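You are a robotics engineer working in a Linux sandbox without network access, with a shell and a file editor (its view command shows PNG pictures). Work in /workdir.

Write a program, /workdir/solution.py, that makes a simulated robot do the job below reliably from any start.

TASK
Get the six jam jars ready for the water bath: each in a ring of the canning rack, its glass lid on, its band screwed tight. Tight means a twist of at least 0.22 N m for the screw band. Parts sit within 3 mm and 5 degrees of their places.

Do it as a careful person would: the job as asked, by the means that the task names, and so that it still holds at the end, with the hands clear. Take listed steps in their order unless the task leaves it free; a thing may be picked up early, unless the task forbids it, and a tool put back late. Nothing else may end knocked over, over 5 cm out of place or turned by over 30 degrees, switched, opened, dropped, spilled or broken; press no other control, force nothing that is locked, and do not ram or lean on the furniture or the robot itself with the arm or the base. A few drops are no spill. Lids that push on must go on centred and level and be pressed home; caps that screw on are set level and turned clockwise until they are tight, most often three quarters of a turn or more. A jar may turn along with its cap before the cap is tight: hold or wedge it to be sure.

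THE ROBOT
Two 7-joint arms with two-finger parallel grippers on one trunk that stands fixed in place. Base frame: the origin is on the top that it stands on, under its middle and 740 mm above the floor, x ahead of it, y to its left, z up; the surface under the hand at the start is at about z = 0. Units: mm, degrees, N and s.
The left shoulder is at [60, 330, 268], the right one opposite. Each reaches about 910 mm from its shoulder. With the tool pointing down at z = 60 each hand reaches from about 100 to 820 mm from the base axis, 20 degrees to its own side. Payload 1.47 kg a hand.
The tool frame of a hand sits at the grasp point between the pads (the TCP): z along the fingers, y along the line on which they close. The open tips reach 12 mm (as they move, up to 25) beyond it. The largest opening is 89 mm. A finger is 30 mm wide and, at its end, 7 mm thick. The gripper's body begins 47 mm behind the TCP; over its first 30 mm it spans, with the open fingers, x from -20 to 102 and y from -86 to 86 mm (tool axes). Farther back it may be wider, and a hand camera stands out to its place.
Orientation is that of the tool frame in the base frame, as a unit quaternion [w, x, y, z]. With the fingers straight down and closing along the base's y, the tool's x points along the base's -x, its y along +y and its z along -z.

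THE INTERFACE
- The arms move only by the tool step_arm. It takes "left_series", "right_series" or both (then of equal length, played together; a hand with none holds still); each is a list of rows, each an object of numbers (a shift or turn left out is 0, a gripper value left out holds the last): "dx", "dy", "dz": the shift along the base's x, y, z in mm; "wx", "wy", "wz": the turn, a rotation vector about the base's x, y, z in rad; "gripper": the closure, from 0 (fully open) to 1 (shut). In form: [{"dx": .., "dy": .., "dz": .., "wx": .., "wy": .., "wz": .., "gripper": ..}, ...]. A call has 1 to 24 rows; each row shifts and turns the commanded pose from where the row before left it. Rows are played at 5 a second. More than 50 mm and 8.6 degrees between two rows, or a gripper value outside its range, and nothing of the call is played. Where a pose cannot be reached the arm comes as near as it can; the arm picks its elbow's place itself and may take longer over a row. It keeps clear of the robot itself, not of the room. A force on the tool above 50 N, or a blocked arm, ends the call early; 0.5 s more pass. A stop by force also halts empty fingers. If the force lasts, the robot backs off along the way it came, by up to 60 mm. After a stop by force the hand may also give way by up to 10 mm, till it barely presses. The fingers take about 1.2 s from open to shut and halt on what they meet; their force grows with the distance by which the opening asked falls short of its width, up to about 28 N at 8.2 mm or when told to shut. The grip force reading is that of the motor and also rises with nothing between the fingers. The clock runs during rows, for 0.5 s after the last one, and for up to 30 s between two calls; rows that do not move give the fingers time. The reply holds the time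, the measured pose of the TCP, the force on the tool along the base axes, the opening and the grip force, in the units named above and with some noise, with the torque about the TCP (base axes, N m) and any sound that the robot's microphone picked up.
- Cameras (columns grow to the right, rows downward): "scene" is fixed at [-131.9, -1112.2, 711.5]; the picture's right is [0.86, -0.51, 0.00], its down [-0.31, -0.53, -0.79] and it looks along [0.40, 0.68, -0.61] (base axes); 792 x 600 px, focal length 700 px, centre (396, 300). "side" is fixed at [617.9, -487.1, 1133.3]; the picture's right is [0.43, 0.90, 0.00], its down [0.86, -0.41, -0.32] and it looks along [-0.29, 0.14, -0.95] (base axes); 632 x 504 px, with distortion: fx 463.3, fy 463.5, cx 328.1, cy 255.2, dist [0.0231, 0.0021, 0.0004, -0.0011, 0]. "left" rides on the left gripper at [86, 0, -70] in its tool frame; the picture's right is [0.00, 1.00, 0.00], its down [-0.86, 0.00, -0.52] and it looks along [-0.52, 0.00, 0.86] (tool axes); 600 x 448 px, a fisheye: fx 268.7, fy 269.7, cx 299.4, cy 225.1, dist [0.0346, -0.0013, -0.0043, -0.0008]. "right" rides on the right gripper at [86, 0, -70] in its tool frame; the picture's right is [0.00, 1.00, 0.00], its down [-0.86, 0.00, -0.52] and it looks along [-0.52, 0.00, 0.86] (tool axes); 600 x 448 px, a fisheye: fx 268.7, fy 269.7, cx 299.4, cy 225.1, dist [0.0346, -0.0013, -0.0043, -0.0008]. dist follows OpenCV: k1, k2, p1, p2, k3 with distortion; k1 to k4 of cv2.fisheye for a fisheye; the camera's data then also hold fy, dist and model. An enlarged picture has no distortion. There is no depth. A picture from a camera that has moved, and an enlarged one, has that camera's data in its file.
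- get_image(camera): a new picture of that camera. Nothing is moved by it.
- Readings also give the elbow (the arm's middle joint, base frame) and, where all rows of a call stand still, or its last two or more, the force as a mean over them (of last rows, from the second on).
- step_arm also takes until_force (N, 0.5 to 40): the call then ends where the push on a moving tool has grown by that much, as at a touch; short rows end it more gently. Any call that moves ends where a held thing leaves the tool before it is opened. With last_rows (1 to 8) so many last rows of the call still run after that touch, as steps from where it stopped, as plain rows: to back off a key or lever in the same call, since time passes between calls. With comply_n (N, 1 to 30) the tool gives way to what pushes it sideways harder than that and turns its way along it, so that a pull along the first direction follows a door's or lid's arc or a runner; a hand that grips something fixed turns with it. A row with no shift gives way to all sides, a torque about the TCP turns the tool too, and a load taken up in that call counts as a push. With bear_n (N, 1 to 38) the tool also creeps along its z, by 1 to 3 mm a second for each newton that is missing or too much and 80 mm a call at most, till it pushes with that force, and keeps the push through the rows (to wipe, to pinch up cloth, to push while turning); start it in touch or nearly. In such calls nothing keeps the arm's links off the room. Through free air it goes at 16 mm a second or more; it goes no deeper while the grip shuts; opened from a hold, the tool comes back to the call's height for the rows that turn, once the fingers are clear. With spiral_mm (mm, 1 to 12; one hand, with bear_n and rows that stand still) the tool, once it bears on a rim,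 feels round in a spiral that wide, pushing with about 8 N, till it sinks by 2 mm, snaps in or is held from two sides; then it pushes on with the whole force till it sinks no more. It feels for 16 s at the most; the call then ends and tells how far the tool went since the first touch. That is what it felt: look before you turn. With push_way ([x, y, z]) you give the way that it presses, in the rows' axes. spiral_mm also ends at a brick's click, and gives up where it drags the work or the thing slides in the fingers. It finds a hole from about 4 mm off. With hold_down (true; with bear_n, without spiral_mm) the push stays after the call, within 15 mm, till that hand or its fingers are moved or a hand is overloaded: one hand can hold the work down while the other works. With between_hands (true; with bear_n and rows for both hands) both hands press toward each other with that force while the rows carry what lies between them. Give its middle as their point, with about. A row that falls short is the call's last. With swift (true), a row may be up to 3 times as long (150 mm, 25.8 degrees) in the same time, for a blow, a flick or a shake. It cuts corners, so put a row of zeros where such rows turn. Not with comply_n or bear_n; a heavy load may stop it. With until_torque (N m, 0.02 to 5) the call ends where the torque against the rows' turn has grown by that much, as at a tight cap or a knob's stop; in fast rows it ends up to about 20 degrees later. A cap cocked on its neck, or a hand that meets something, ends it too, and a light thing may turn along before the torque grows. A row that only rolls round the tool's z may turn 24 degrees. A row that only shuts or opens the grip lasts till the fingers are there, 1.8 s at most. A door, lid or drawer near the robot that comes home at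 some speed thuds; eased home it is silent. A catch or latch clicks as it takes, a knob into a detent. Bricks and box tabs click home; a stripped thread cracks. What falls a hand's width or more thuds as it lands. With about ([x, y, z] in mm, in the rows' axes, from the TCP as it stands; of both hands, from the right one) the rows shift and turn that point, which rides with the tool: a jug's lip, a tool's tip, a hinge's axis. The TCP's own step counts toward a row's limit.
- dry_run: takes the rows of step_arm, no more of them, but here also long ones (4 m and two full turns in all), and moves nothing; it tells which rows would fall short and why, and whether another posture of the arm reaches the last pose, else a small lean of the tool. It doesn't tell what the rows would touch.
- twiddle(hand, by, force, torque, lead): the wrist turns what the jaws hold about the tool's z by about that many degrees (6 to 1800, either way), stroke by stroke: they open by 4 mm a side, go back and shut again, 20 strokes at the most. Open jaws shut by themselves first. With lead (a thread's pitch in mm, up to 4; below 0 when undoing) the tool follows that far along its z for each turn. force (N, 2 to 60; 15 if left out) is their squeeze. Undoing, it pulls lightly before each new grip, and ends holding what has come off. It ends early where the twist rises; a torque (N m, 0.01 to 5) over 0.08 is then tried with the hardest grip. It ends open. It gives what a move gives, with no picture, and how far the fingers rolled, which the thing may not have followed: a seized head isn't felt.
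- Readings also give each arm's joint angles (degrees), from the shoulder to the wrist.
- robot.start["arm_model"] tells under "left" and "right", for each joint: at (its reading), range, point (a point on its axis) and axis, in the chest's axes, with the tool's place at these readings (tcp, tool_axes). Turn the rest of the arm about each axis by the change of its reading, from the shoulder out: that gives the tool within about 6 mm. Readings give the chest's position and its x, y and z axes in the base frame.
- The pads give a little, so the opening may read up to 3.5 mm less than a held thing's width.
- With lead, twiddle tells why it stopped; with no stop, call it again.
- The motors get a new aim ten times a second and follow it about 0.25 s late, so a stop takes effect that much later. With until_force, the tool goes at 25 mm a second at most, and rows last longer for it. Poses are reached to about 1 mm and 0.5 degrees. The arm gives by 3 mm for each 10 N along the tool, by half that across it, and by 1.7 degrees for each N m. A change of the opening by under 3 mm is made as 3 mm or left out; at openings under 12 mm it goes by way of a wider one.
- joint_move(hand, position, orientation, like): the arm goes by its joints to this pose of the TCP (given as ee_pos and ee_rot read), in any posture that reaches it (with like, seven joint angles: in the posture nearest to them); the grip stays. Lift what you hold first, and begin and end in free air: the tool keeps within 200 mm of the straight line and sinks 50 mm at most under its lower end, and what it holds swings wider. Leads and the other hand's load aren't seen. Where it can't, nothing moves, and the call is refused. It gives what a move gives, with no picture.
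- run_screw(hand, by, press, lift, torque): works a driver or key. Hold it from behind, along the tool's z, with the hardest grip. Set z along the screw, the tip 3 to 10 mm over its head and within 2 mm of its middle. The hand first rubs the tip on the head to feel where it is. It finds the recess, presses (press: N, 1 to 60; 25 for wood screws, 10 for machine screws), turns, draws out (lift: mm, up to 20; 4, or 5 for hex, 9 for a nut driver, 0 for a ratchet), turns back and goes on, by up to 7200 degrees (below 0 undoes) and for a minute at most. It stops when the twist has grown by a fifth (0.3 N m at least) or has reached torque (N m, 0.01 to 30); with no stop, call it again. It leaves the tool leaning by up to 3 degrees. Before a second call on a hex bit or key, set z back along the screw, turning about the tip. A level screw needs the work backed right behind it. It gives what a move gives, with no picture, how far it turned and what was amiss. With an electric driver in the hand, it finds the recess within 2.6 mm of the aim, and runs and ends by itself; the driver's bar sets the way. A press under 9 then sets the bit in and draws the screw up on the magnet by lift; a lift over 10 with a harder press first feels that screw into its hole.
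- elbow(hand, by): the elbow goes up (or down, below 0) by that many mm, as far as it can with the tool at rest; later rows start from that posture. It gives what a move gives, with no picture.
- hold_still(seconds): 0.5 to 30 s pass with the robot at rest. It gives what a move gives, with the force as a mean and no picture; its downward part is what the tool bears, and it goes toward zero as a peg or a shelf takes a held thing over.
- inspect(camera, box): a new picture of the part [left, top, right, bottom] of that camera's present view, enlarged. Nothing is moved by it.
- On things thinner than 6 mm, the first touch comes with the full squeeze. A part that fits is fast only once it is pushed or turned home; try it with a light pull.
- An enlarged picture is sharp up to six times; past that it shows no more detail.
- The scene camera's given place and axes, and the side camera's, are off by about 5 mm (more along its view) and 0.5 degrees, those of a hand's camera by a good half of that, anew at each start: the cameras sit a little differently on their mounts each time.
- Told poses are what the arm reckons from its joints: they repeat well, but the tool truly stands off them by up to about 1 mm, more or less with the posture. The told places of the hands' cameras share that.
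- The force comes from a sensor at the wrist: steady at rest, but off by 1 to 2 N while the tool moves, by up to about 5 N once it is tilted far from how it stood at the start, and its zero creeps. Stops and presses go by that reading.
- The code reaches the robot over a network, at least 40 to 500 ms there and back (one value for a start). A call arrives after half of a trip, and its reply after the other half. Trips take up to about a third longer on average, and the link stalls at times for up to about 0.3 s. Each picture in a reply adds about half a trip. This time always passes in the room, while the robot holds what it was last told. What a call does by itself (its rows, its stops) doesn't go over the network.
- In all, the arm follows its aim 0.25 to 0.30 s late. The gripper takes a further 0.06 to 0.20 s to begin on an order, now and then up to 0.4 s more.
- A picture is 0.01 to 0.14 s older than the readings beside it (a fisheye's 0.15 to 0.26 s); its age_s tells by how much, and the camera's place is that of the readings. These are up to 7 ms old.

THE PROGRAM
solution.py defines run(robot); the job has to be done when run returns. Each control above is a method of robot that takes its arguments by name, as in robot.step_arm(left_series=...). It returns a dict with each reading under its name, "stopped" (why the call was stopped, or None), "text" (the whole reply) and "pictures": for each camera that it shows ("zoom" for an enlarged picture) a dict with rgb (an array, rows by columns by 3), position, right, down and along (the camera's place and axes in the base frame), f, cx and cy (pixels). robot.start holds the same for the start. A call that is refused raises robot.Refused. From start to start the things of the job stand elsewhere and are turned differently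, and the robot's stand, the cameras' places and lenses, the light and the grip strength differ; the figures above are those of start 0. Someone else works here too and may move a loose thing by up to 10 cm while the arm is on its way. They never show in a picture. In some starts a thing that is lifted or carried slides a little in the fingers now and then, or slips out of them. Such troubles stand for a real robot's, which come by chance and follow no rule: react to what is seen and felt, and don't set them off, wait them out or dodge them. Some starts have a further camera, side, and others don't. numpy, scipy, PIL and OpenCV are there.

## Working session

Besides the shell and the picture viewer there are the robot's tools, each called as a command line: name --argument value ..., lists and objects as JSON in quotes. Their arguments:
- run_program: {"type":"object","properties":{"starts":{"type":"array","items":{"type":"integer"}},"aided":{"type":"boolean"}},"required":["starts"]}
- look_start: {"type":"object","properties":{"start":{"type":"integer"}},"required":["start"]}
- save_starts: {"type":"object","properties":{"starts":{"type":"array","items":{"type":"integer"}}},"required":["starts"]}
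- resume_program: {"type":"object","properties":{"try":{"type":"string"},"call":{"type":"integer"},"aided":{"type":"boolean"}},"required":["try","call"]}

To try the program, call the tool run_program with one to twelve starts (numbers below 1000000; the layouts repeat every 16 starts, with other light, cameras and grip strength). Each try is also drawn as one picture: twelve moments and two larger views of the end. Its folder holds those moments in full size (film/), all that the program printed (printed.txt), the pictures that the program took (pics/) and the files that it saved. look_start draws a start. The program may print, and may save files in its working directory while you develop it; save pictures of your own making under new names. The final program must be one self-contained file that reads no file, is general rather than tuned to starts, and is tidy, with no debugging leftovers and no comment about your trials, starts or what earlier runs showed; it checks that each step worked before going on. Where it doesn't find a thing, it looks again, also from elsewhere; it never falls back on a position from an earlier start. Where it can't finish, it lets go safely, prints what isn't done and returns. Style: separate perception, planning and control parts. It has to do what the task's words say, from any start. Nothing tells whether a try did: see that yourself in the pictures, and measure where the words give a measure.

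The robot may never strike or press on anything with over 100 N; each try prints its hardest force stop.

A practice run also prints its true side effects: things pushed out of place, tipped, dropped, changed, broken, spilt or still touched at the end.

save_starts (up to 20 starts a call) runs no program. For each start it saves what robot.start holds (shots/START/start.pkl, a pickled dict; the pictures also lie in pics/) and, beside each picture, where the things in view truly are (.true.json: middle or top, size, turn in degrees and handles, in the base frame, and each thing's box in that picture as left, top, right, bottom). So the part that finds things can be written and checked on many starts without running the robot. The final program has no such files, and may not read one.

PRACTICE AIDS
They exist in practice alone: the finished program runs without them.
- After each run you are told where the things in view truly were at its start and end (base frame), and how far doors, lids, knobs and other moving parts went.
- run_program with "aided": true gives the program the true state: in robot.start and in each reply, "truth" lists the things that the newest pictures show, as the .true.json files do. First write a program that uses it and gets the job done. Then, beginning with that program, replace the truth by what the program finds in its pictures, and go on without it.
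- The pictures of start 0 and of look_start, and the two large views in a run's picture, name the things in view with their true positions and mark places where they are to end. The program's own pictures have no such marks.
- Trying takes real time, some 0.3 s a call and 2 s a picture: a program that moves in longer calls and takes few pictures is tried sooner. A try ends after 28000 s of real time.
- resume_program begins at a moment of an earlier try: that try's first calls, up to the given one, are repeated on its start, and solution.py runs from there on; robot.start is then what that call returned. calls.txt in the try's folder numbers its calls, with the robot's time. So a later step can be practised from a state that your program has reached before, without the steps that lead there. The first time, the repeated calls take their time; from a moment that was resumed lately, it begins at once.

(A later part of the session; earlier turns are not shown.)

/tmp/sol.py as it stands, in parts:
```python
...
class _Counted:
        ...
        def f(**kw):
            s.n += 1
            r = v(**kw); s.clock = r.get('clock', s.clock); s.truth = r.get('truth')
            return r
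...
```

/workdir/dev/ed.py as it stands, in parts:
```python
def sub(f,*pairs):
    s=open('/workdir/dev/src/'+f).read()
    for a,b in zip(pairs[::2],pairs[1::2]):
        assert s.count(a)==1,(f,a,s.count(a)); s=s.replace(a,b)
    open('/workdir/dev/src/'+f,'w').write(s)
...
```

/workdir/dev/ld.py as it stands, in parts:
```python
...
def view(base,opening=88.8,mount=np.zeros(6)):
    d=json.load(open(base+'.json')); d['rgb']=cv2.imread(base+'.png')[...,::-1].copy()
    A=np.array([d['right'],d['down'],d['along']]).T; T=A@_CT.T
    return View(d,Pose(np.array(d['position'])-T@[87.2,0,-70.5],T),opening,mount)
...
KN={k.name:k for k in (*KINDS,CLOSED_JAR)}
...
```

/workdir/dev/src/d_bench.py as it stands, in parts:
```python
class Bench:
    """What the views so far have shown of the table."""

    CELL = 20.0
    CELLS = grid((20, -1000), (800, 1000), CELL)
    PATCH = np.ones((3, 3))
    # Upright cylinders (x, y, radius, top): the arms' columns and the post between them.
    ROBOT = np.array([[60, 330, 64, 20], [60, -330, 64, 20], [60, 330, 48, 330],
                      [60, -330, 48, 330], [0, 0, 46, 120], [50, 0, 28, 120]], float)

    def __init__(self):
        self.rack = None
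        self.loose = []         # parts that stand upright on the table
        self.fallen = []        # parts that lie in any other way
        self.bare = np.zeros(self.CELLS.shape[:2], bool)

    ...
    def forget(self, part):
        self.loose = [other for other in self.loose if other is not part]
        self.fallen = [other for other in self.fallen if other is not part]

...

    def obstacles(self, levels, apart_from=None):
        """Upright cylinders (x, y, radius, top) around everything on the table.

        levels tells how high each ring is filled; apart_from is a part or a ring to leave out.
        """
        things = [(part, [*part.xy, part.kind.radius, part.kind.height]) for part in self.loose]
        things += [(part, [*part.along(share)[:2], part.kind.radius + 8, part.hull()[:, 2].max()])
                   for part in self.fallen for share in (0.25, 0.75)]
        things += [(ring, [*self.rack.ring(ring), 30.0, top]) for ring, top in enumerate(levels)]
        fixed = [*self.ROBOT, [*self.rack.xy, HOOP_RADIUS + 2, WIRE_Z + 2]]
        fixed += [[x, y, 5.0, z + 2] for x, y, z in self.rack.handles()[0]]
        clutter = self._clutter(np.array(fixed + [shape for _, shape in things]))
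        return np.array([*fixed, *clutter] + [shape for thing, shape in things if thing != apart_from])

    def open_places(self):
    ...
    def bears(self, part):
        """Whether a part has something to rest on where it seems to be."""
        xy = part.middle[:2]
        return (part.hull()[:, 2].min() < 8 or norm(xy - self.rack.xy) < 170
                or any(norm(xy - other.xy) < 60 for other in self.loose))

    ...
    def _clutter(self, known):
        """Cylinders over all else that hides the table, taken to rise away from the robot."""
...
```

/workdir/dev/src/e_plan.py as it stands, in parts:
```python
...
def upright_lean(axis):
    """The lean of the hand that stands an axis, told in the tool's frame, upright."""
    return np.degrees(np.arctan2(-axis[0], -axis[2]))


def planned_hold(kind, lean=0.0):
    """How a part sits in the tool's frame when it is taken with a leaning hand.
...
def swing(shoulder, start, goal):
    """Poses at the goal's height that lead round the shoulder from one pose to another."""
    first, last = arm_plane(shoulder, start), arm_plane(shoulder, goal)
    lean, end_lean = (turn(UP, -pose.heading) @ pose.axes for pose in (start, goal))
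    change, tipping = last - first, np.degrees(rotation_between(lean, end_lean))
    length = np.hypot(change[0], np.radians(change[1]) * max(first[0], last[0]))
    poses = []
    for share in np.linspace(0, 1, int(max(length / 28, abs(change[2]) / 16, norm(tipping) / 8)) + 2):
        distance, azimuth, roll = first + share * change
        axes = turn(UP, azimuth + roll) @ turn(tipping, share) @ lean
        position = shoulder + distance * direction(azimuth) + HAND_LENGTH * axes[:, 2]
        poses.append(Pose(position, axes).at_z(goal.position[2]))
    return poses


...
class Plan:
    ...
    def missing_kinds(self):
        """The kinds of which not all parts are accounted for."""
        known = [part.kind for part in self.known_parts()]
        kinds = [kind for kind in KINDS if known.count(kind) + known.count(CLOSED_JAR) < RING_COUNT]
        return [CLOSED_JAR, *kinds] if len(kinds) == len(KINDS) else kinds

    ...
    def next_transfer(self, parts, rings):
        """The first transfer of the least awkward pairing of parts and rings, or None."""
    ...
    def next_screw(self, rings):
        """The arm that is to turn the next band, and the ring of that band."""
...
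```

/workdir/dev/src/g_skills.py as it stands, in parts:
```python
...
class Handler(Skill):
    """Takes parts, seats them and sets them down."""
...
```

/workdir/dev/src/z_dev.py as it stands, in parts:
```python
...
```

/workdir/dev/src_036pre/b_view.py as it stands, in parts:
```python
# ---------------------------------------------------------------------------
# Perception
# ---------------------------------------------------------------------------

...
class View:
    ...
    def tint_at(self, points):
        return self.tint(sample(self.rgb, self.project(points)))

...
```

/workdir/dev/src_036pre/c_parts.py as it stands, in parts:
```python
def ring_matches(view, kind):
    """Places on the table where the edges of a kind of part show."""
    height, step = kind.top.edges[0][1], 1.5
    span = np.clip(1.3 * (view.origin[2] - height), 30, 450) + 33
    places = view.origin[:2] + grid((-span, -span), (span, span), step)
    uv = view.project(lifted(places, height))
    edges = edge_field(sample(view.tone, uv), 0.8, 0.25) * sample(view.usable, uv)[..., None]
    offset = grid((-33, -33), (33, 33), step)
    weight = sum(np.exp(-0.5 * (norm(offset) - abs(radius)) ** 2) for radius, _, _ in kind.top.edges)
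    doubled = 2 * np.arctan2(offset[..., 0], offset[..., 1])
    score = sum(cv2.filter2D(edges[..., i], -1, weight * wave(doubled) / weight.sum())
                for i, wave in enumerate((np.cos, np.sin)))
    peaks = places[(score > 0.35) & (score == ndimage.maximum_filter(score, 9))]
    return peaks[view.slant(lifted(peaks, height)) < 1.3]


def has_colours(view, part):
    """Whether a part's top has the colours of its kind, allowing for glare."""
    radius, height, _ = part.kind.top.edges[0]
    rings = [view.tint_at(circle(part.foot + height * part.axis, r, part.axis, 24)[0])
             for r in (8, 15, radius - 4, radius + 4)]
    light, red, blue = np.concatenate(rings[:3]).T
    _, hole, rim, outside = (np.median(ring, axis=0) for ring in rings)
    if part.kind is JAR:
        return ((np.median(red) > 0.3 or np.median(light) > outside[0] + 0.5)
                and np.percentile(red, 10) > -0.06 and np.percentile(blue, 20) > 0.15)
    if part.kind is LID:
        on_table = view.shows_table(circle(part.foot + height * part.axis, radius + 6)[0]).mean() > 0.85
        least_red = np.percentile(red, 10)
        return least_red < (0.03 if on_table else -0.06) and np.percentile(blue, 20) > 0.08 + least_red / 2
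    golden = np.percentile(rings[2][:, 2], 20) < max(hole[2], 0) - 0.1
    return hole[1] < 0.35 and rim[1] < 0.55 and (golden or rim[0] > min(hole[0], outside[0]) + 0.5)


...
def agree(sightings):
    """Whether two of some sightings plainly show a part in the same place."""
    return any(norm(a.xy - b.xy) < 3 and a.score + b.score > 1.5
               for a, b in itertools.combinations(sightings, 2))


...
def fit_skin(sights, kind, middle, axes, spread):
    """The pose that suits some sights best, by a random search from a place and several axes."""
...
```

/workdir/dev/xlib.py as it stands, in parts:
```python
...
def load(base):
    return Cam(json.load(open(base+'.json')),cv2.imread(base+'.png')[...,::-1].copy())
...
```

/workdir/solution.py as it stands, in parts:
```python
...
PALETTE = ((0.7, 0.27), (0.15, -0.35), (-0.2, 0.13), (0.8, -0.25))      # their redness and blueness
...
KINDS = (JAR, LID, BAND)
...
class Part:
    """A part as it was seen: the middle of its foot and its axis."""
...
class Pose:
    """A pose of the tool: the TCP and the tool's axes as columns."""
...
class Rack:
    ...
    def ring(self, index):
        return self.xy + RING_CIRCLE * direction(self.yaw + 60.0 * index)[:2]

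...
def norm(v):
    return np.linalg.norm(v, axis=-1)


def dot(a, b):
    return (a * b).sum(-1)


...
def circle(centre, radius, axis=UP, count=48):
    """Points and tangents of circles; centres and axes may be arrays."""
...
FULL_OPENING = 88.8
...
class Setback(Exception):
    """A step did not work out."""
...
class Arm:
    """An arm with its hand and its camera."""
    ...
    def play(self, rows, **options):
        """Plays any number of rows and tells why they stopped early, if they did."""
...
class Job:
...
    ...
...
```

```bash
        seat, obstacles = rack.seat(ring, kind), self.plan.obstacles(arm)
        points, short = hand_points(arm.opening, arm.held), 45 if kind in BASES else 0

        def way_in(pose):
            way = [pose.shifted(-short * direction(pose.heading)), pose]
            z = max(passing_z(step, points, obstacles) for step in way)
            return [step.at_z(z) for step in way] + [pose]

        inward = wrap(bearing(rack.xy - seat[:2]) - bearing(seat - arm.shoulder))
        ranked = ranked_poses(arm.shoulder, inward, arm.held, seat,
                              self.plan.obstacles(arm, ring), placing=True)
        return self.travel(arm, seat[:2], map(way_in, untried_first(ranked, tried)))

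    @staticmethod
    def feel_home(arm, pose):
        """Lowers the held part to its seat; where it catches on a rim, feels which way to go."""
        kind, seat_z = arm.held.kind, pose.position[2]
        depth = kind.entry_z - kind.seat_z
        arm.move(pose.at_z(arm.pose.position[2]))
        if arm.touch(pose.shifted((depth + 3) * UP), 4.0, 5.0) > 3:
            return False
        unloaded = arm.settle()
        for _ in range(10):
            arm.touch(pose.shifted(-3 * UP), 3.0, 1.5)
            caught = arm.pose
            gap = caught.position[2] - seat_z
            note("   touched gap %.1f" % gap, caught.position[:2])  #D
            if gap < min(depth / 3, 5):
                return True
            arm.move(caught.shifted(-1.5 * UP))
            way = way_off_rim(arm.pose, arm.held, *(arm.settle() - unloaded))
            pose = Pose(caught.position + kind.play * way, pose.axes).at_z(seat_z)
            arm.move(pose.shifted((gap + 2.5) * UP))
        return False

    def set_down(self, arm, near):
        """Stands the held part on a free spot of the table near a place, and gives that spot."""
        for _ in range(3):
            obstacles = self.plan.obstacles(arm)
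            poses = standing_poses(arm.shoulder, arm.roll, stance(arm.held),
                                   self.bench.free_spots(obstacles), near, obstacles)
            pose = self.travel(arm, near, ((pose.shifted(50 * UP), pose) for pose in poses))
            foot = pose.world(stance(arm.held)).foot
            self.bench.update(self.lookout.check_hold(arm))
            pose = holding_pose(stance(arm.held), foot, pose.heading)
            if clearance(pose, hand_points(arm.opening, arm.held), self.plan.obstacles(arm)) > 2:
                break
        arm.touch(pose.shifted(-10 * UP), 3.0, 3.0)
        note("   set down", foot, "gap %.1f lean %.0f" % (arm.pose.position[2] - pose.position[2], upright_lean(stance(arm.held).axis)), joints(arm))  #D
        arm.let_go()
        self.bench.update(arm.look())
        return foot[:2]

    def empty_hand(self, arm):
        if arm.held and arm.gripping:
            arm.partner.park()
            self.set_down(arm, arm.pose.position[:2])
        arm.held = None

    def right(self, part):
        """Takes a fallen part and sets it down as upright as it can; gives where, or None."""
        arm, poses = self.plan.righting(part)
        if not poses:
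            return None
        arm.partner.park()
        arm.set_opening(part.kind.width + FINGER_ROOM)
        self.take(arm, part, self.hover(arm, part.middle[:2], poses))
        note("   took", arm.hand, arm.opening, "lean %.0f" % upright_lean(arm.pose.axes[2]), joints(arm))  #D
        arm.move(arm.pose.shifted(GAP * UP))
        xy = self.set_down(arm, part.middle[:2])
        note_truth()  #D
        arm.park()
        return xy


class Screwer(Skill):
    """Screws bands on: one arm turns, and the other holds the jar."""

    def __init__(self, plan, lookout):
        super().__init__(plan)
        self.lookout = lookout

    def stand_by(self, holder):
        """Brings the holding hand, level and open, to the side of the rack."""
        if holder.station != "standing by":
            holder.partner.park()
            holder.rise(HIGH_Z)
            holder.set_opening(FULL_OPENING)
            xy = self.bench.rack.xy + [0, 260 * holder.side]
            holder.go_by_joints(side_pose(holder.side, at_height(xy, HIGH_Z)), LEVEL_POSTURE)
            holder.move(side_pose(holder.side, at_height(xy, HOLD_Z + 10)))
            holder.station = "standing by"

    def reach_round_band(self, arm, ring):
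        """Puts the open fingers round a seated band, with the wrist wound back; gives that pose."""
        xy = self.bench.rack.ring(ring)
        axes = tool_axes(bearing(xy - arm.shoulder[:2]) + STROKE / 2)
        arm.rise(200.0)
        arm.set_opening(BAND.width + 8)
        self.hover(arm, xy, [Pose(at_height(xy, BAND_GRIP_Z), axes)])
        band = self.lookout.find_seated(arm, ring, BAND)
        pose = Pose(at_height(band.xy, BAND_GRIP_Z), axes)
        self.travel(arm, xy, [(pose.shifted(35 * UP), pose.shifted(-6 * UP))])
        if arm.touch(pose, 5.0, 5.0) > 2.5:
            raise Setback("the fingers met something on their way round the band")
        return pose

    @staticmethod
    def run_down(arm, pose):
        """Turns a band down its thread till it sinks no more, as the jar then turns along."""
        for stroke in range(5):
            if stroke:
                arm.spin(-STROKE)
                arm.move(pose)
            arm.grip(BAND)
            before = arm.pose.position[2]
            stopped = arm.spin(STROKE, bear_n=8.0)
            sunk = before - arm.pose.position[2]
            arm.set_opening(BAND.width + 8)
            if stopped:
                raise Setback("the band does not turn as it should")
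            note("   stroke sunk %.1f from %.1f" % (sunk, before), arm.pose.position, near(pose.position))  #D
            if sunk < 1.5 and stroke:
                return

    def lift_by_band(self, turner, pose):
        """Lifts a closed jar to where the other hand can hold it, and gives that hand's pose."""
        _, azimuth, roll = arm_plane(turner.shoulder, turner.pose)
        turner.spin(roll - lifting_roll(azimuth))
        turner.move(Pose(pose.position - 2 * UP, turner.pose.axes))
        jar = Part(CLOSED_JAR, at_height(turner.pose.position, JAR.seat_z))
        way, hold = self._meeting(turner, jar)
        empty = turner.settle()[0]
        turner.grip(BAND)
        turner.held = turner.pose.local(jar)
        band = turner.pose.local(Part(BAND, at_height(jar.xy, BAND.seat_z)))
        turner.move(*way)
        weight = (empty - turner.settle()[0])[2]
        note("   lifted", hold.position, "weight %.1f" % weight, turner.held.foot)  #D
        if weight < 1.8:
            turner.held = band
            raise Setback("the band came off without its jar")
        return hold

    def _meeting(self, turner, jar):
        """The shortest way up to where the other hand can hold a jar, and that hand's pose."""
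        holder = turner.partner
        back = np.array([0.0, holder.side, 0.0])
        free = turner.pose.shifted((TRAVEL_Z - JAR.seat_z) * UP)
        for shift in range(0, 321, 40):
            foot = at_height(jar.xy + shift * unit(MIDDLE + 150 * back[:2] - jar.xy), HOLD_Z - 30)
            way = [free, turner.pose.shifted(foot - jar.foot)]
            hold = side_pose(holder.side, foot + 30 * UP + 6 * back)
            if (holder.can_follow([hold.shifted(90 * back), hold.shifted(-10 * back)])
                    and turner.can_follow(way)):
                return way, hold
        self.plan.mishaps.append((turner, jar.xy))
        raise Setback("the two hands do not meet")

    def tighten(self, turner, hold):
        """Holds a lifted jar with the other hand and tells whether its band became tight."""
        holder, back = turner.partner, -hold.axes[:, 2]
        waiting, unloaded = holder.pose, turner.settle()[1]
        try:
            holder.move(hold.shifted(90 * back), hold.shifted(50 * back))
            if holder.touch(hold, 5.0, 5.0) > 3:
                raise Setback("the fingers met something on their way round the lifted jar")
            holder.grip(JAR)
            return self._twist(turner, unloaded) > TIGHT
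        finally:
            holder.set_opening(FULL_OPENING)
            holder.move(hold.shifted(90 * back), waiting)
            holder.station = "standing by"

    @staticmethod
    def _twist(arm, unloaded):
        """Turns on in small steps till the band is tight or the wrist at its end; gives the twist."""
        twist = 0.0
        for step in range(16):
            room = arm.roll + STROKE / 2
            if twist > TIGHT or room < 0:
                break
            if twist < 0.08 and step % 4 == 3 and room > 20:
                arm.spin(room - 12, step=3.0, until_torque=0.15)
            else:
                arm.spin(min(1 + (TIGHT - twist) / TWIST_PER_DEGREE, 4.0))
            twist = (arm.settle()[1] - unloaded)[2]
            note("   twist %.2f heading %.1f" % (twist, arm.pose.heading), near(arm.pose.position))  #D
        return twist


E
cat > src/h_job.py <<'E'
# ---------------------------------------------------------------------------
# The job
# ---------------------------------------------------------------------------

MAX_RIGHTINGS = 5       # after one setback


class Job:
    """Takes the steps in their order, and puts things right where one does not work out."""

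    def __init__(self, robot):
        link = Link(robot)
        left, right = self.arms = Arm(link, "left"), Arm(link, "right")
        left.partner, right.partner = right, left
        self.bench = Bench()
        self.plan = Plan(self.arms, self.bench)
        self.lookout = Lookout(self.plan)
        self.handler = Handler(self.plan, self.lookout)
        self.screwer = Screwer(self.plan, self.lookout)
        self.ring = 0           # the ring that is being worked at

    def work(self):
        upset = False
        while rings := self.plan.next_rings():
            self.ring = rings[0]
            if self.bench.rack: checkpoint(self)  #D
            try:
                if upset:
                    self.recover()
                    upset = False
                self.step()
            except Setback as setback:
                note("MOVED" if isinstance(setback, Moved) else "SETBACK", setback)  #D
                print(f"Setback: {setback}.")
                harmless = isinstance(setback, Moved)
                self.plan.setbacks[self.ring] += 0.5 if harmless else 1
                upset = not harmless and self.bench.rack is not None

    def step(self):
        """Does the next step of the job; after the last one, looks the rack over."""
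        rings = self.plan.next_rings()
        if self.bench.rack is None:
            self.lookout.take_stock()
        elif rings and self.plan.stages[rings[0]] == HAS_BAND:
            self.screw_next(rings)
        elif rings:
            self.fit_next(self.plan.stages[rings[0]], rings)
        if not self.plan.next_rings():
            self.lookout.read_rack()

    def fit_next(self, stage, rings):
        """Gives one of some rings the part that it lacks at a stage."""
        kinds = (JAR, CLOSED_JAR) if stage == EMPTY else (KINDS[stage],)
        transfer = self.plan.next_transfer(self.bench.parts(*kinds), rings)
        if not transfer:
            raise Setback(f"no {kinds[0].name} was within reach")
        arm, part, self.ring = transfer.arm, transfer.part, transfer.ring
        note(part.kind.name, part.xy, arm.hand, "ring", self.ring, self.bench.rack.ring(self.ring), transfer.leans)  #D
        self.handler.pick(arm, part, transfer.leans or LEANS)
        if not transfer.leans:
            self.handler.set_down(arm, MIDDLE)
            raise Moved(f"the {part.kind.name} has to go on with the other hand")
        self.handler.place(arm, self.ring)
        self.plan.stages[self.ring] = HAS_BAND if part.kind is CLOSED_JAR else stage + 1

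    def screw_next(self, rings):
        """Runs the band in one of some rings down, twists it tight and puts its jar back."""
        turner, self.ring = self.plan.next_screw(rings)
        note("screw ring", self.ring, self.bench.rack.ring(self.ring), turner.hand)  #D
        self.screwer.stand_by(turner.partner)
        pose = self.screwer.reach_round_band(turner, self.ring)
        self.screwer.run_down(turner, pose)
        self.plan.stages[self.ring] = EMPTY
        tight = self.screwer.tighten(turner, self.screwer.lift_by_band(turner, pose))
        self.handler.place(turner, self.ring)
        self.plan.stages[self.ring] = DONE if tight else HAS_BAND
        if not tight:
            raise Moved(f"the band in ring {self.ring + 1} needs more turns")

    def recover(self):
        """Lifts and empties both hands, looks at how things stand and picks up what has fallen."""
        xy = self.bench.rack.xy
        for arm in self.arms:
            if arm.held or not arm.station:
                xy = arm.pose.position[:2]
                arm.rise(LOOK_Z)
                self.handler.empty_hand(arm)
                arm.set_opening(FULL_OPENING)
        self.lookout.read_rack()
        note_truth()  #D
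        for _ in range(MAX_RIGHTINGS):
            part = self.lookout.search(xy)
            if not part or (xy := self.handler.right(part)) is None:
                break

    def finish(self):
        """Sets down what is held, takes the hands away and tells what is not done."""
        for arm in self.arms:
            with suppress(Setback):
                self.handler.empty_hand(arm)
            with suppress(Setback):
                if arm.held:
                    arm.touch(arm.pose.at_z(0), 3.0, 5.0)
                    arm.let_go()
            with suppress(Setback):
                arm.park()
        for ring, stage in enumerate(self.plan.stages, 1):
            if stage < DONE:
                print(f"Not done: ring {ring} {LACKS[stage]}.")


def run(robot):
    job = Job(robot)
    try:
        job.work()
    finally:
        job.finish()
E
cat > e5.py <<'E'
from ed import *
sub('d_bench.py', '''    def parts(self, kind):
        return [part for part in self.loose if part.kind is kind]''', '''    def parts(self, *kinds):
        return [part for part in self.loose if part.kind in kinds]''')
sub('e_plan.py', 'def untried_first(', '''def standing_poses(shoulder, roll, held, spots, near, obstacles):
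    """Yields poses that stand a held part on one of some spots, those nearest to a place first.

    A hand that has to lean far does so best across its arm, at a middling reach.
    """
    costs = norm(spots - near)
    if upright_lean(held.axis) < -30:
        roll = np.copysign(120, roll)
        costs += 3 * np.abs(norm(spots - shoulder[:2]) - 450)
    for xy in spots[np.argsort(costs)]:
        if ranked := ranked_poses(shoulder, roll, held, at_height(xy, 0), obstacles, placing=True):
            yield ranked[0][1]


def untried_first(''', 'def side_pose(', '''def lifting_roll(azimuth):
    """The roll at which a hand closes across the other's approach and can still turn clockwise."""
    return wrap(40 - azimuth, 180) + 50


def side_pose(''')
sub('z_dev.py', 'stages=job.stages', 'stages=job.plan.stages', "job.stages = c['stages']", "job.plan.stages = c['stages']",
"job.surveys = 1; job.begin = lambda: None", "job.lookout.surveys = 1",
"(globals().get('experiment') or Job.run)(job)", "(globals().get('experiment') or Job.work)(job); job.finish()",
"note('end', job.stages,", "note('end', job.plan.stages,",
"    print(*[l[:130] for l in _LOG if ('SETBACK' in l or 'MOVED' in l) and 'dropped' not in l][:4], _LOG[-1], sep='\\n')",
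"    _print(*[l[:130] for l in _LOG if ('SETBACK' in l or 'MOVED' in l) and 'dropped' not in l][:4], _LOG[-1], sep='\\n')\n_print = print\ndef print(s):\n    if not s.startswith('Setback'): _print(s)")
E
python3 e5.py; python3 build.py final; awk 'length>100' ../solution.py | wc -l
```

```text
"""build.py [final] [runs/x/ckN.pkl] [experiment.py]"""
import glob,sys,base64,zlib
final='final' in sys.argv
s=''.join(open(f).read() for f in sorted(glob.glob('/workdir/dev/src/[a-%s]*.py'%('y' if final else 'z'))))
if final: s=''.join(l for l in s.splitlines(True) if not l.rstrip().endswith('#D'))
for a in sys.argv[1:]:
    if a.endswith('.pkl'): s+='\n_CK = %r\n'%base64.b64encode(zlib.compress(open(a,'rb').read()))
    if a.endswith('.py'): s+='\n'+open(a).read()
import dis,builtins,types
m=types.ModuleType('sol'); sys.modules['sol']=m; code=compile(s,'solution.py','exec'); exec(code,m.__dict__); used=set(); attrs=set()
def walk(c):
    for i in dis.get_instructions(c):
        if i.opname in('LOAD_GLOBAL','LOAD_NAME'): used.add(i.argval)
        if i.opname=='LOAD_ATTR': attrs.add(i.argval)
        if i.opname=='LOAD_GLOBAL' and i.argval not in m.__dict__ and not hasattr(builtins,i.argval) and i.argval not in('_R','_CK'): print('UNDEFINED',i.argval,c.co_name)
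    for k in c.co_consts:
        if isinstance(k,types.CodeType): walk(k)
walk(code)
if final: print('unused',[k for k in m.__dict__ if k not in used and not k.startswith('__')],[k for c in m.__dict__.values() if isinstance(c,type) and c.__module__=='sol' for k in c.__dict__ if k not in attrs and not k.startswith('__')])
open('/workdir/solution.py','w').write(s); print(s.count('\n'),'lines')
unused ['HAS_LID', 'run'] []
1973 lines
16
```

```bash
cd /workdir/dev; awk 'length>100 {print FILENAME": "$0}' src/[a-y]*.py | grep -v '#D$'
```

```text
src/b_view.py:         nearest = np.argmin([norm(tint - np.float32(colour)) for colour in (*PALETTE, grey, (0, 0))], 0)
src/b_view.py:             shown.append(side * facing * dot(points - centre[..., None, :], self.origin - points) >= 0)
src/c_parts.py:     weight = sum(np.exp(-0.5 * (norm(offset) - abs(radius)) ** 2) for radius, _, _ in kind.top.edges)
src/c_parts.py:         on_table = view.shows_table(circle(part.foot + height * part.axis, radius + 6)[0]).mean() > 0.85
src/c_parts.py:         return least_red < (0.03 if on_table else -0.06) and np.percentile(blue, 20) > 0.08 + least_red / 2
src/c_parts.py:             normals = radius * (step[1] * np.cross(tangents, axes[:, None]) - step[0] * axes[:, None])
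src/c_parts.py:             if len(clearest) > 1 and (rough := fit_skin(clearest, kind, spots[spot], axes, 9)).score > 0.55:
src/d_bench.py:         """Takes in views and gives the loose parts that they show; of several, two have to agree."""
src/d_bench.py:             agreeing = sum(other.kind is part.kind and norm(other.xy - part.xy) < 8 for other in sightings)
src/d_bench.py:         self.loose = found + [old for old in self.loose if all(norm(old.xy - new.xy) > 45 for new in found)]
src/d_bench.py:         return np.array([*fixed, *clutter] + [shape for thing, shape in things if thing != apart_from])
src/d_bench.py:         return self.CELLS[ndimage.binary_dilation(self.bare) | (norm(self.CELLS - self.rack.xy) < 170)]
src/e_plan.py:     return Part(kind, contact - np.interp(sidelong, [0, 1], [kind.tip_z, 0.45 * kind.height]) * axis, axis)
src/e_plan.py:         pose = Pose(base.middle - axes @ planned_hold(part.kind, upright_lean(base.axis @ axes)).middle, axes)
src/e_plan.py:     for share in np.linspace(0, 1, int(max(length / 28, abs(change[2]) / 16, norm(tipping) / 8)) + 2):
src/g_skills.py:         """Turns on in small steps till the band is tight or the wrist at its end; gives the twist."""
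```

```bash
cd /workdir/dev; cat > e6.py <<'E'
from ed import *
sub('b_view.py', '''        nearest = np.argmin([norm(tint - np.float32(colour)) for colour in (*PALETTE, grey, (0, 0))], 0)
''', '''        colours = np.float32([*PALETTE, grey, (0, 0)])
        nearest = np.argmin([norm(tint - colour) for colour in colours], 0)
''', '''            shown.append(side * facing * dot(points - centre[..., None, :], self.origin - points) >= 0)
''', '''            nearness = dot(points - centre[..., None, :], self.origin - points)
            shown.append(side * facing * nearness >= 0)
''', '''# Perception
''', '''# Perception: pictures and the rack
''')
sub('c_parts.py', '''    weight = sum(np.exp(-0.5 * (norm(offset) - abs(radius)) ** 2) for radius, _, _ in kind.top.edges)
''', '''    weight = sum(np.exp(-0.5 * (norm(offset) - abs(radius)) ** 2) for radius, *_ in kind.top.edges)
''', '''    rings = [view.tint_at(circle(part.foot + height * part.axis, r, part.axis, 24)[0])
             for r in (8, 15, radius - 4, radius + 4)]
''', '''    top = part.foot + height * part.axis
    rings = [view.tint_at(circle(top, r, part.axis, 24)[0])
             for r in (8, 15, radius - 4, radius + 4)]
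''', '''circle(part.foot + height * part.axis, radius + 6)[0]''', '''circle(top, radius + 6)[0]''',
'''        return least_red < (0.03 if on_table else -0.06) and np.percentile(blue, 20) > 0.08 + least_red / 2
''', '''        return (least_red < (0.03 if on_table else -0.06)
                and np.percentile(blue, 20) > 0.08 + least_red / 2)
''', '''            if len(clearest) > 1 and (rough := fit_skin(clearest, kind, spots[spot], axes, 9)).score > 0.55:
''', '''            if len(clearest) < 2:
                continue
            rough = fit_skin(clearest, kind, spots[spot], axes, 9)
            if rough.score > 0.55:
''', '''def ring_matches(''', '''
# ---------------------------------------------------------------------------
# Perception: the parts and the table
# ---------------------------------------------------------------------------


def ring_matches(''')
sub('d_bench.py', '''"""Takes in views and gives the loose parts that they show; of several, two have to agree."""''',
'''"""Takes in views and gives the loose parts in them; of several views, two have to agree."""''',
'''            agreeing = sum(other.kind is part.kind and norm(other.xy - part.xy) < 8 for other in sightings)
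''', '''            agreeing = sum(other.kind is part.kind and norm(other.xy - part.xy) < 8
                           for other in sightings)
''', '''        self.loose = found + [old for old in self.loose if all(norm(old.xy - new.xy) > 45 for new in found)]
''', '''        self.loose = found + [old for old in self.loose
                              if all(norm(old.xy - new.xy) > 45 for new in found)]
''', '''        clutter = self._clutter(np.array(fixed + [shape for _, shape in things]))
        return np.array([*fixed, *clutter] + [shape for thing, shape in things if thing != apart_from])
''', '''        fixed += list(self._clutter(np.array(fixed + [shape for _, shape in things])))
        return np.array(fixed + [shape for thing, shape in things if thing != apart_from])
''', '''        return self.CELLS[ndimage.binary_dilation(self.bare) | (norm(self.CELLS - self.rack.xy) < 170)]
''', '''        by_rack = norm(self.CELLS - self.rack.xy) < self.RACK_ZONE
        return self.CELLS[ndimage.binary_dilation(self.bare) | by_rack]
''', 'norm(xy - self.rack.xy) < 170', 'norm(xy - self.rack.xy) < self.RACK_ZONE',
'''    PATCH = np.ones((3, 3))
''', '''    PATCH = np.ones((3, 3))
    RACK_ZONE = 170.0       # this far from its middle, a part can still lean on the rack
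''')
sub('e_plan.py', '''    return Part(kind, contact - np.interp(sidelong, [0, 1], [kind.tip_z, 0.45 * kind.height]) * axis, axis)
''', '''    contact_z = np.interp(sidelong, [0, 1], [kind.tip_z, 0.45 * kind.height])
    return Part(kind, contact - contact_z * axis, axis)
''', '''        pose = Pose(base.middle - axes @ planned_hold(part.kind, upright_lean(base.axis @ axes)).middle, axes)
''', '''        hold = planned_hold(part.kind, upright_lean(base.axis @ axes))
        pose = Pose(base.middle - axes @ hold.middle, axes)
''', '''    poses = []
    for share in np.linspace(0, 1, int(max(length / 28, abs(change[2]) / 16, norm(tipping) / 8)) + 2):
''', '''    count = int(max(length / 28, abs(change[2]) / 16, norm(tipping) / 8)) + 2
    poses = []
    for share in np.linspace(0, 1, count):
''')
sub('g_skills.py', '''"""Turns on in small steps till the band is tight or the wrist at its end; gives the twist."""''',
'''"""Turns on in steps till the band is tight or the wrist at its end; gives the twist."""''')
E
python3 e6.py; python3 build.py final; python3 - <<'E'
import re
s=open('/workdir/solution.py').read()
L=s.split('\n')
for i,l in enumerate(L):
    if re.match(r'(def |class |@|# -----)',l) and i>2 and not L[i-1].startswith(('@','#')):
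        if not(L[i-1]=='' and L[i-2]=='' and L[i-3]!=''): print(i+1,l[:50])
print(repr(s[-60:]))
E
cat > t10.py <<'E'
from ld import *
import types
def note(*a): pass
def mkjob(ck,start=0):
    r=types.SimpleNamespace(start=pickle.load(open(f'/workdir/shots/{start}/start.pkl','rb'))); job=Job(r); c=pickle.load(open(ck,'rb')); b=job.bench
    job.plan.stages=c['stages']; b.rack=Rack(*c['rack']); b.loose=[Part(KN[p[0]],*p[1:]) for p in c['loose']]; b.bare=c['bare']; return job
if __name__=='__main__':
  for run in sys.argv[1:]:
    job=mkjob(min(glob.glob(f'/workdir/runs/{run}/ck*.pkl'),key=lambda f:int(f.split('ck')[-1][:-4]))); t=time.time(); print(run,job.bench.rack)
    for stage in range(3):
        out=[]
        for _ in range(6):
            ch=job.plan.next_transfer(job.bench.parts(KINDS[stage]),[r for r in range(6) if job.plan.stages[r]==stage])
            if not ch: out.append('none'); break
            a,p,r,l=ch.arm,ch.part,ch.ring,ch.leans; job.bench.forget(p); job.plan.stages[r]+=1; a.station=None; a.partner.station='parked'
            out.append('%s %d>%d%s'%(a.hand[0],norm(p.xy-a.shoulder[:2]),norm(job.bench.rack.ring(r)-a.shoulder[:2]),'' if l and l[0]==0 else l))
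        print('  ',*out,sep=' | ')
    print('%.1f s'%(time.time()-t), job.plan.next_transfer([],[0]), job.plan.next_screw([0,1])[1], job.plan.missing_kinds())
E
python3 t10.py 032_start48 032_start41
cat > x5.py <<'E'
def experiment(job):
    rng = np.random.default_rng(int(abs(job.arms[0].pose.position[0]) * 10) + _R.n)
    P = {'jar': 0.12, 'lid': 0.12, 'band': 0.12, 'closed jar': 0.3}; play = Arm.play; state = dict(righting=False, count=0)
    def dropping(arm, rows, **o):
        if arm.held and not o and len(rows) > 4 and 'dx' in rows[0] and state['count'] < 6 and rng.random() < P[arm.held.kind.name] and not state['righting']:
            k = int(rng.integers(2, len(rows))); state['count'] += 1
            rows = [dict(r) for r in rows[:k + 3]]; rows[k]['gripper'] = 1 - (arm.held.kind.width + 4) / FULL_OPENING
            play(arm, rows); note('DROP', arm.held.kind.name, arm.pose.position, 'from rack %.0f' % norm(arm.pose.position[:2] - job.bench.rack.xy))
            raise Setback('dropped')
        return play(arm, rows, **o)
    Arm.play = dropping
    right = Handler.right
    def careful(self, part):
        state['righting'] = True
        try: return right(self, part)
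        finally: state['righting'] = False
    Handler.right = careful
    job.work()
E
```

```text
unused ['HAS_LID', 'run'] []
1993 lines
23 # ------------------------------------------------
562 # ------------------------------------------------
770 class Bench:
'  try:\n        job.work()\n    finally:\n        job.finish()\n'
032_start48 Rack(xy=array([ 377.09, -287.99]), yaw=np.float64(87.12828142848532))
   | r 367>315 | r 333>343 | r 427>245 | r 452>396 | r 538>384 | l 513>626
   | r 272>264 | r 427>396 | r 419>343 | r 231>315 | r 499>384 | r 147>245
   | r 307>264 | r 353>315 | r 436>396 | r 553>245 | r 622>384 | r 128>343
23.7 s None 0 []
032_start41 Rack(xy=array([354.51, 109.95]), yaw=np.float64(89.93813938322565))
   | l 274>326 | l 390>288 | l 252>420 | l 414>343 | l 360>447 | l 562>405
   | l 293>326 | l 340>447 | r 335>465 | r 452>459 | l 174>405 | l 208>288
   | l 435>405 | l 544>326 | r 344>465 | r 312>540 | r 210>530 | r 141>459
19.4 s None 0 []
```

```bash
cd /workdir/dev; python3 - <<'E'
import glob
for f in sorted(glob.glob('src/[a-g]*.py')):
    s=open(f).read().strip('\n')+'\n\n\n'; open(f,'w').write(s)
E
python3 build.py final && cp -r src src_036 && cp ../solution.py final_036.py; grep -n "note\b\|note(\|#D\|open(" ../solution.py
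```

```text
unused ['HAS_LID', 'run'] []
1994 lines
```

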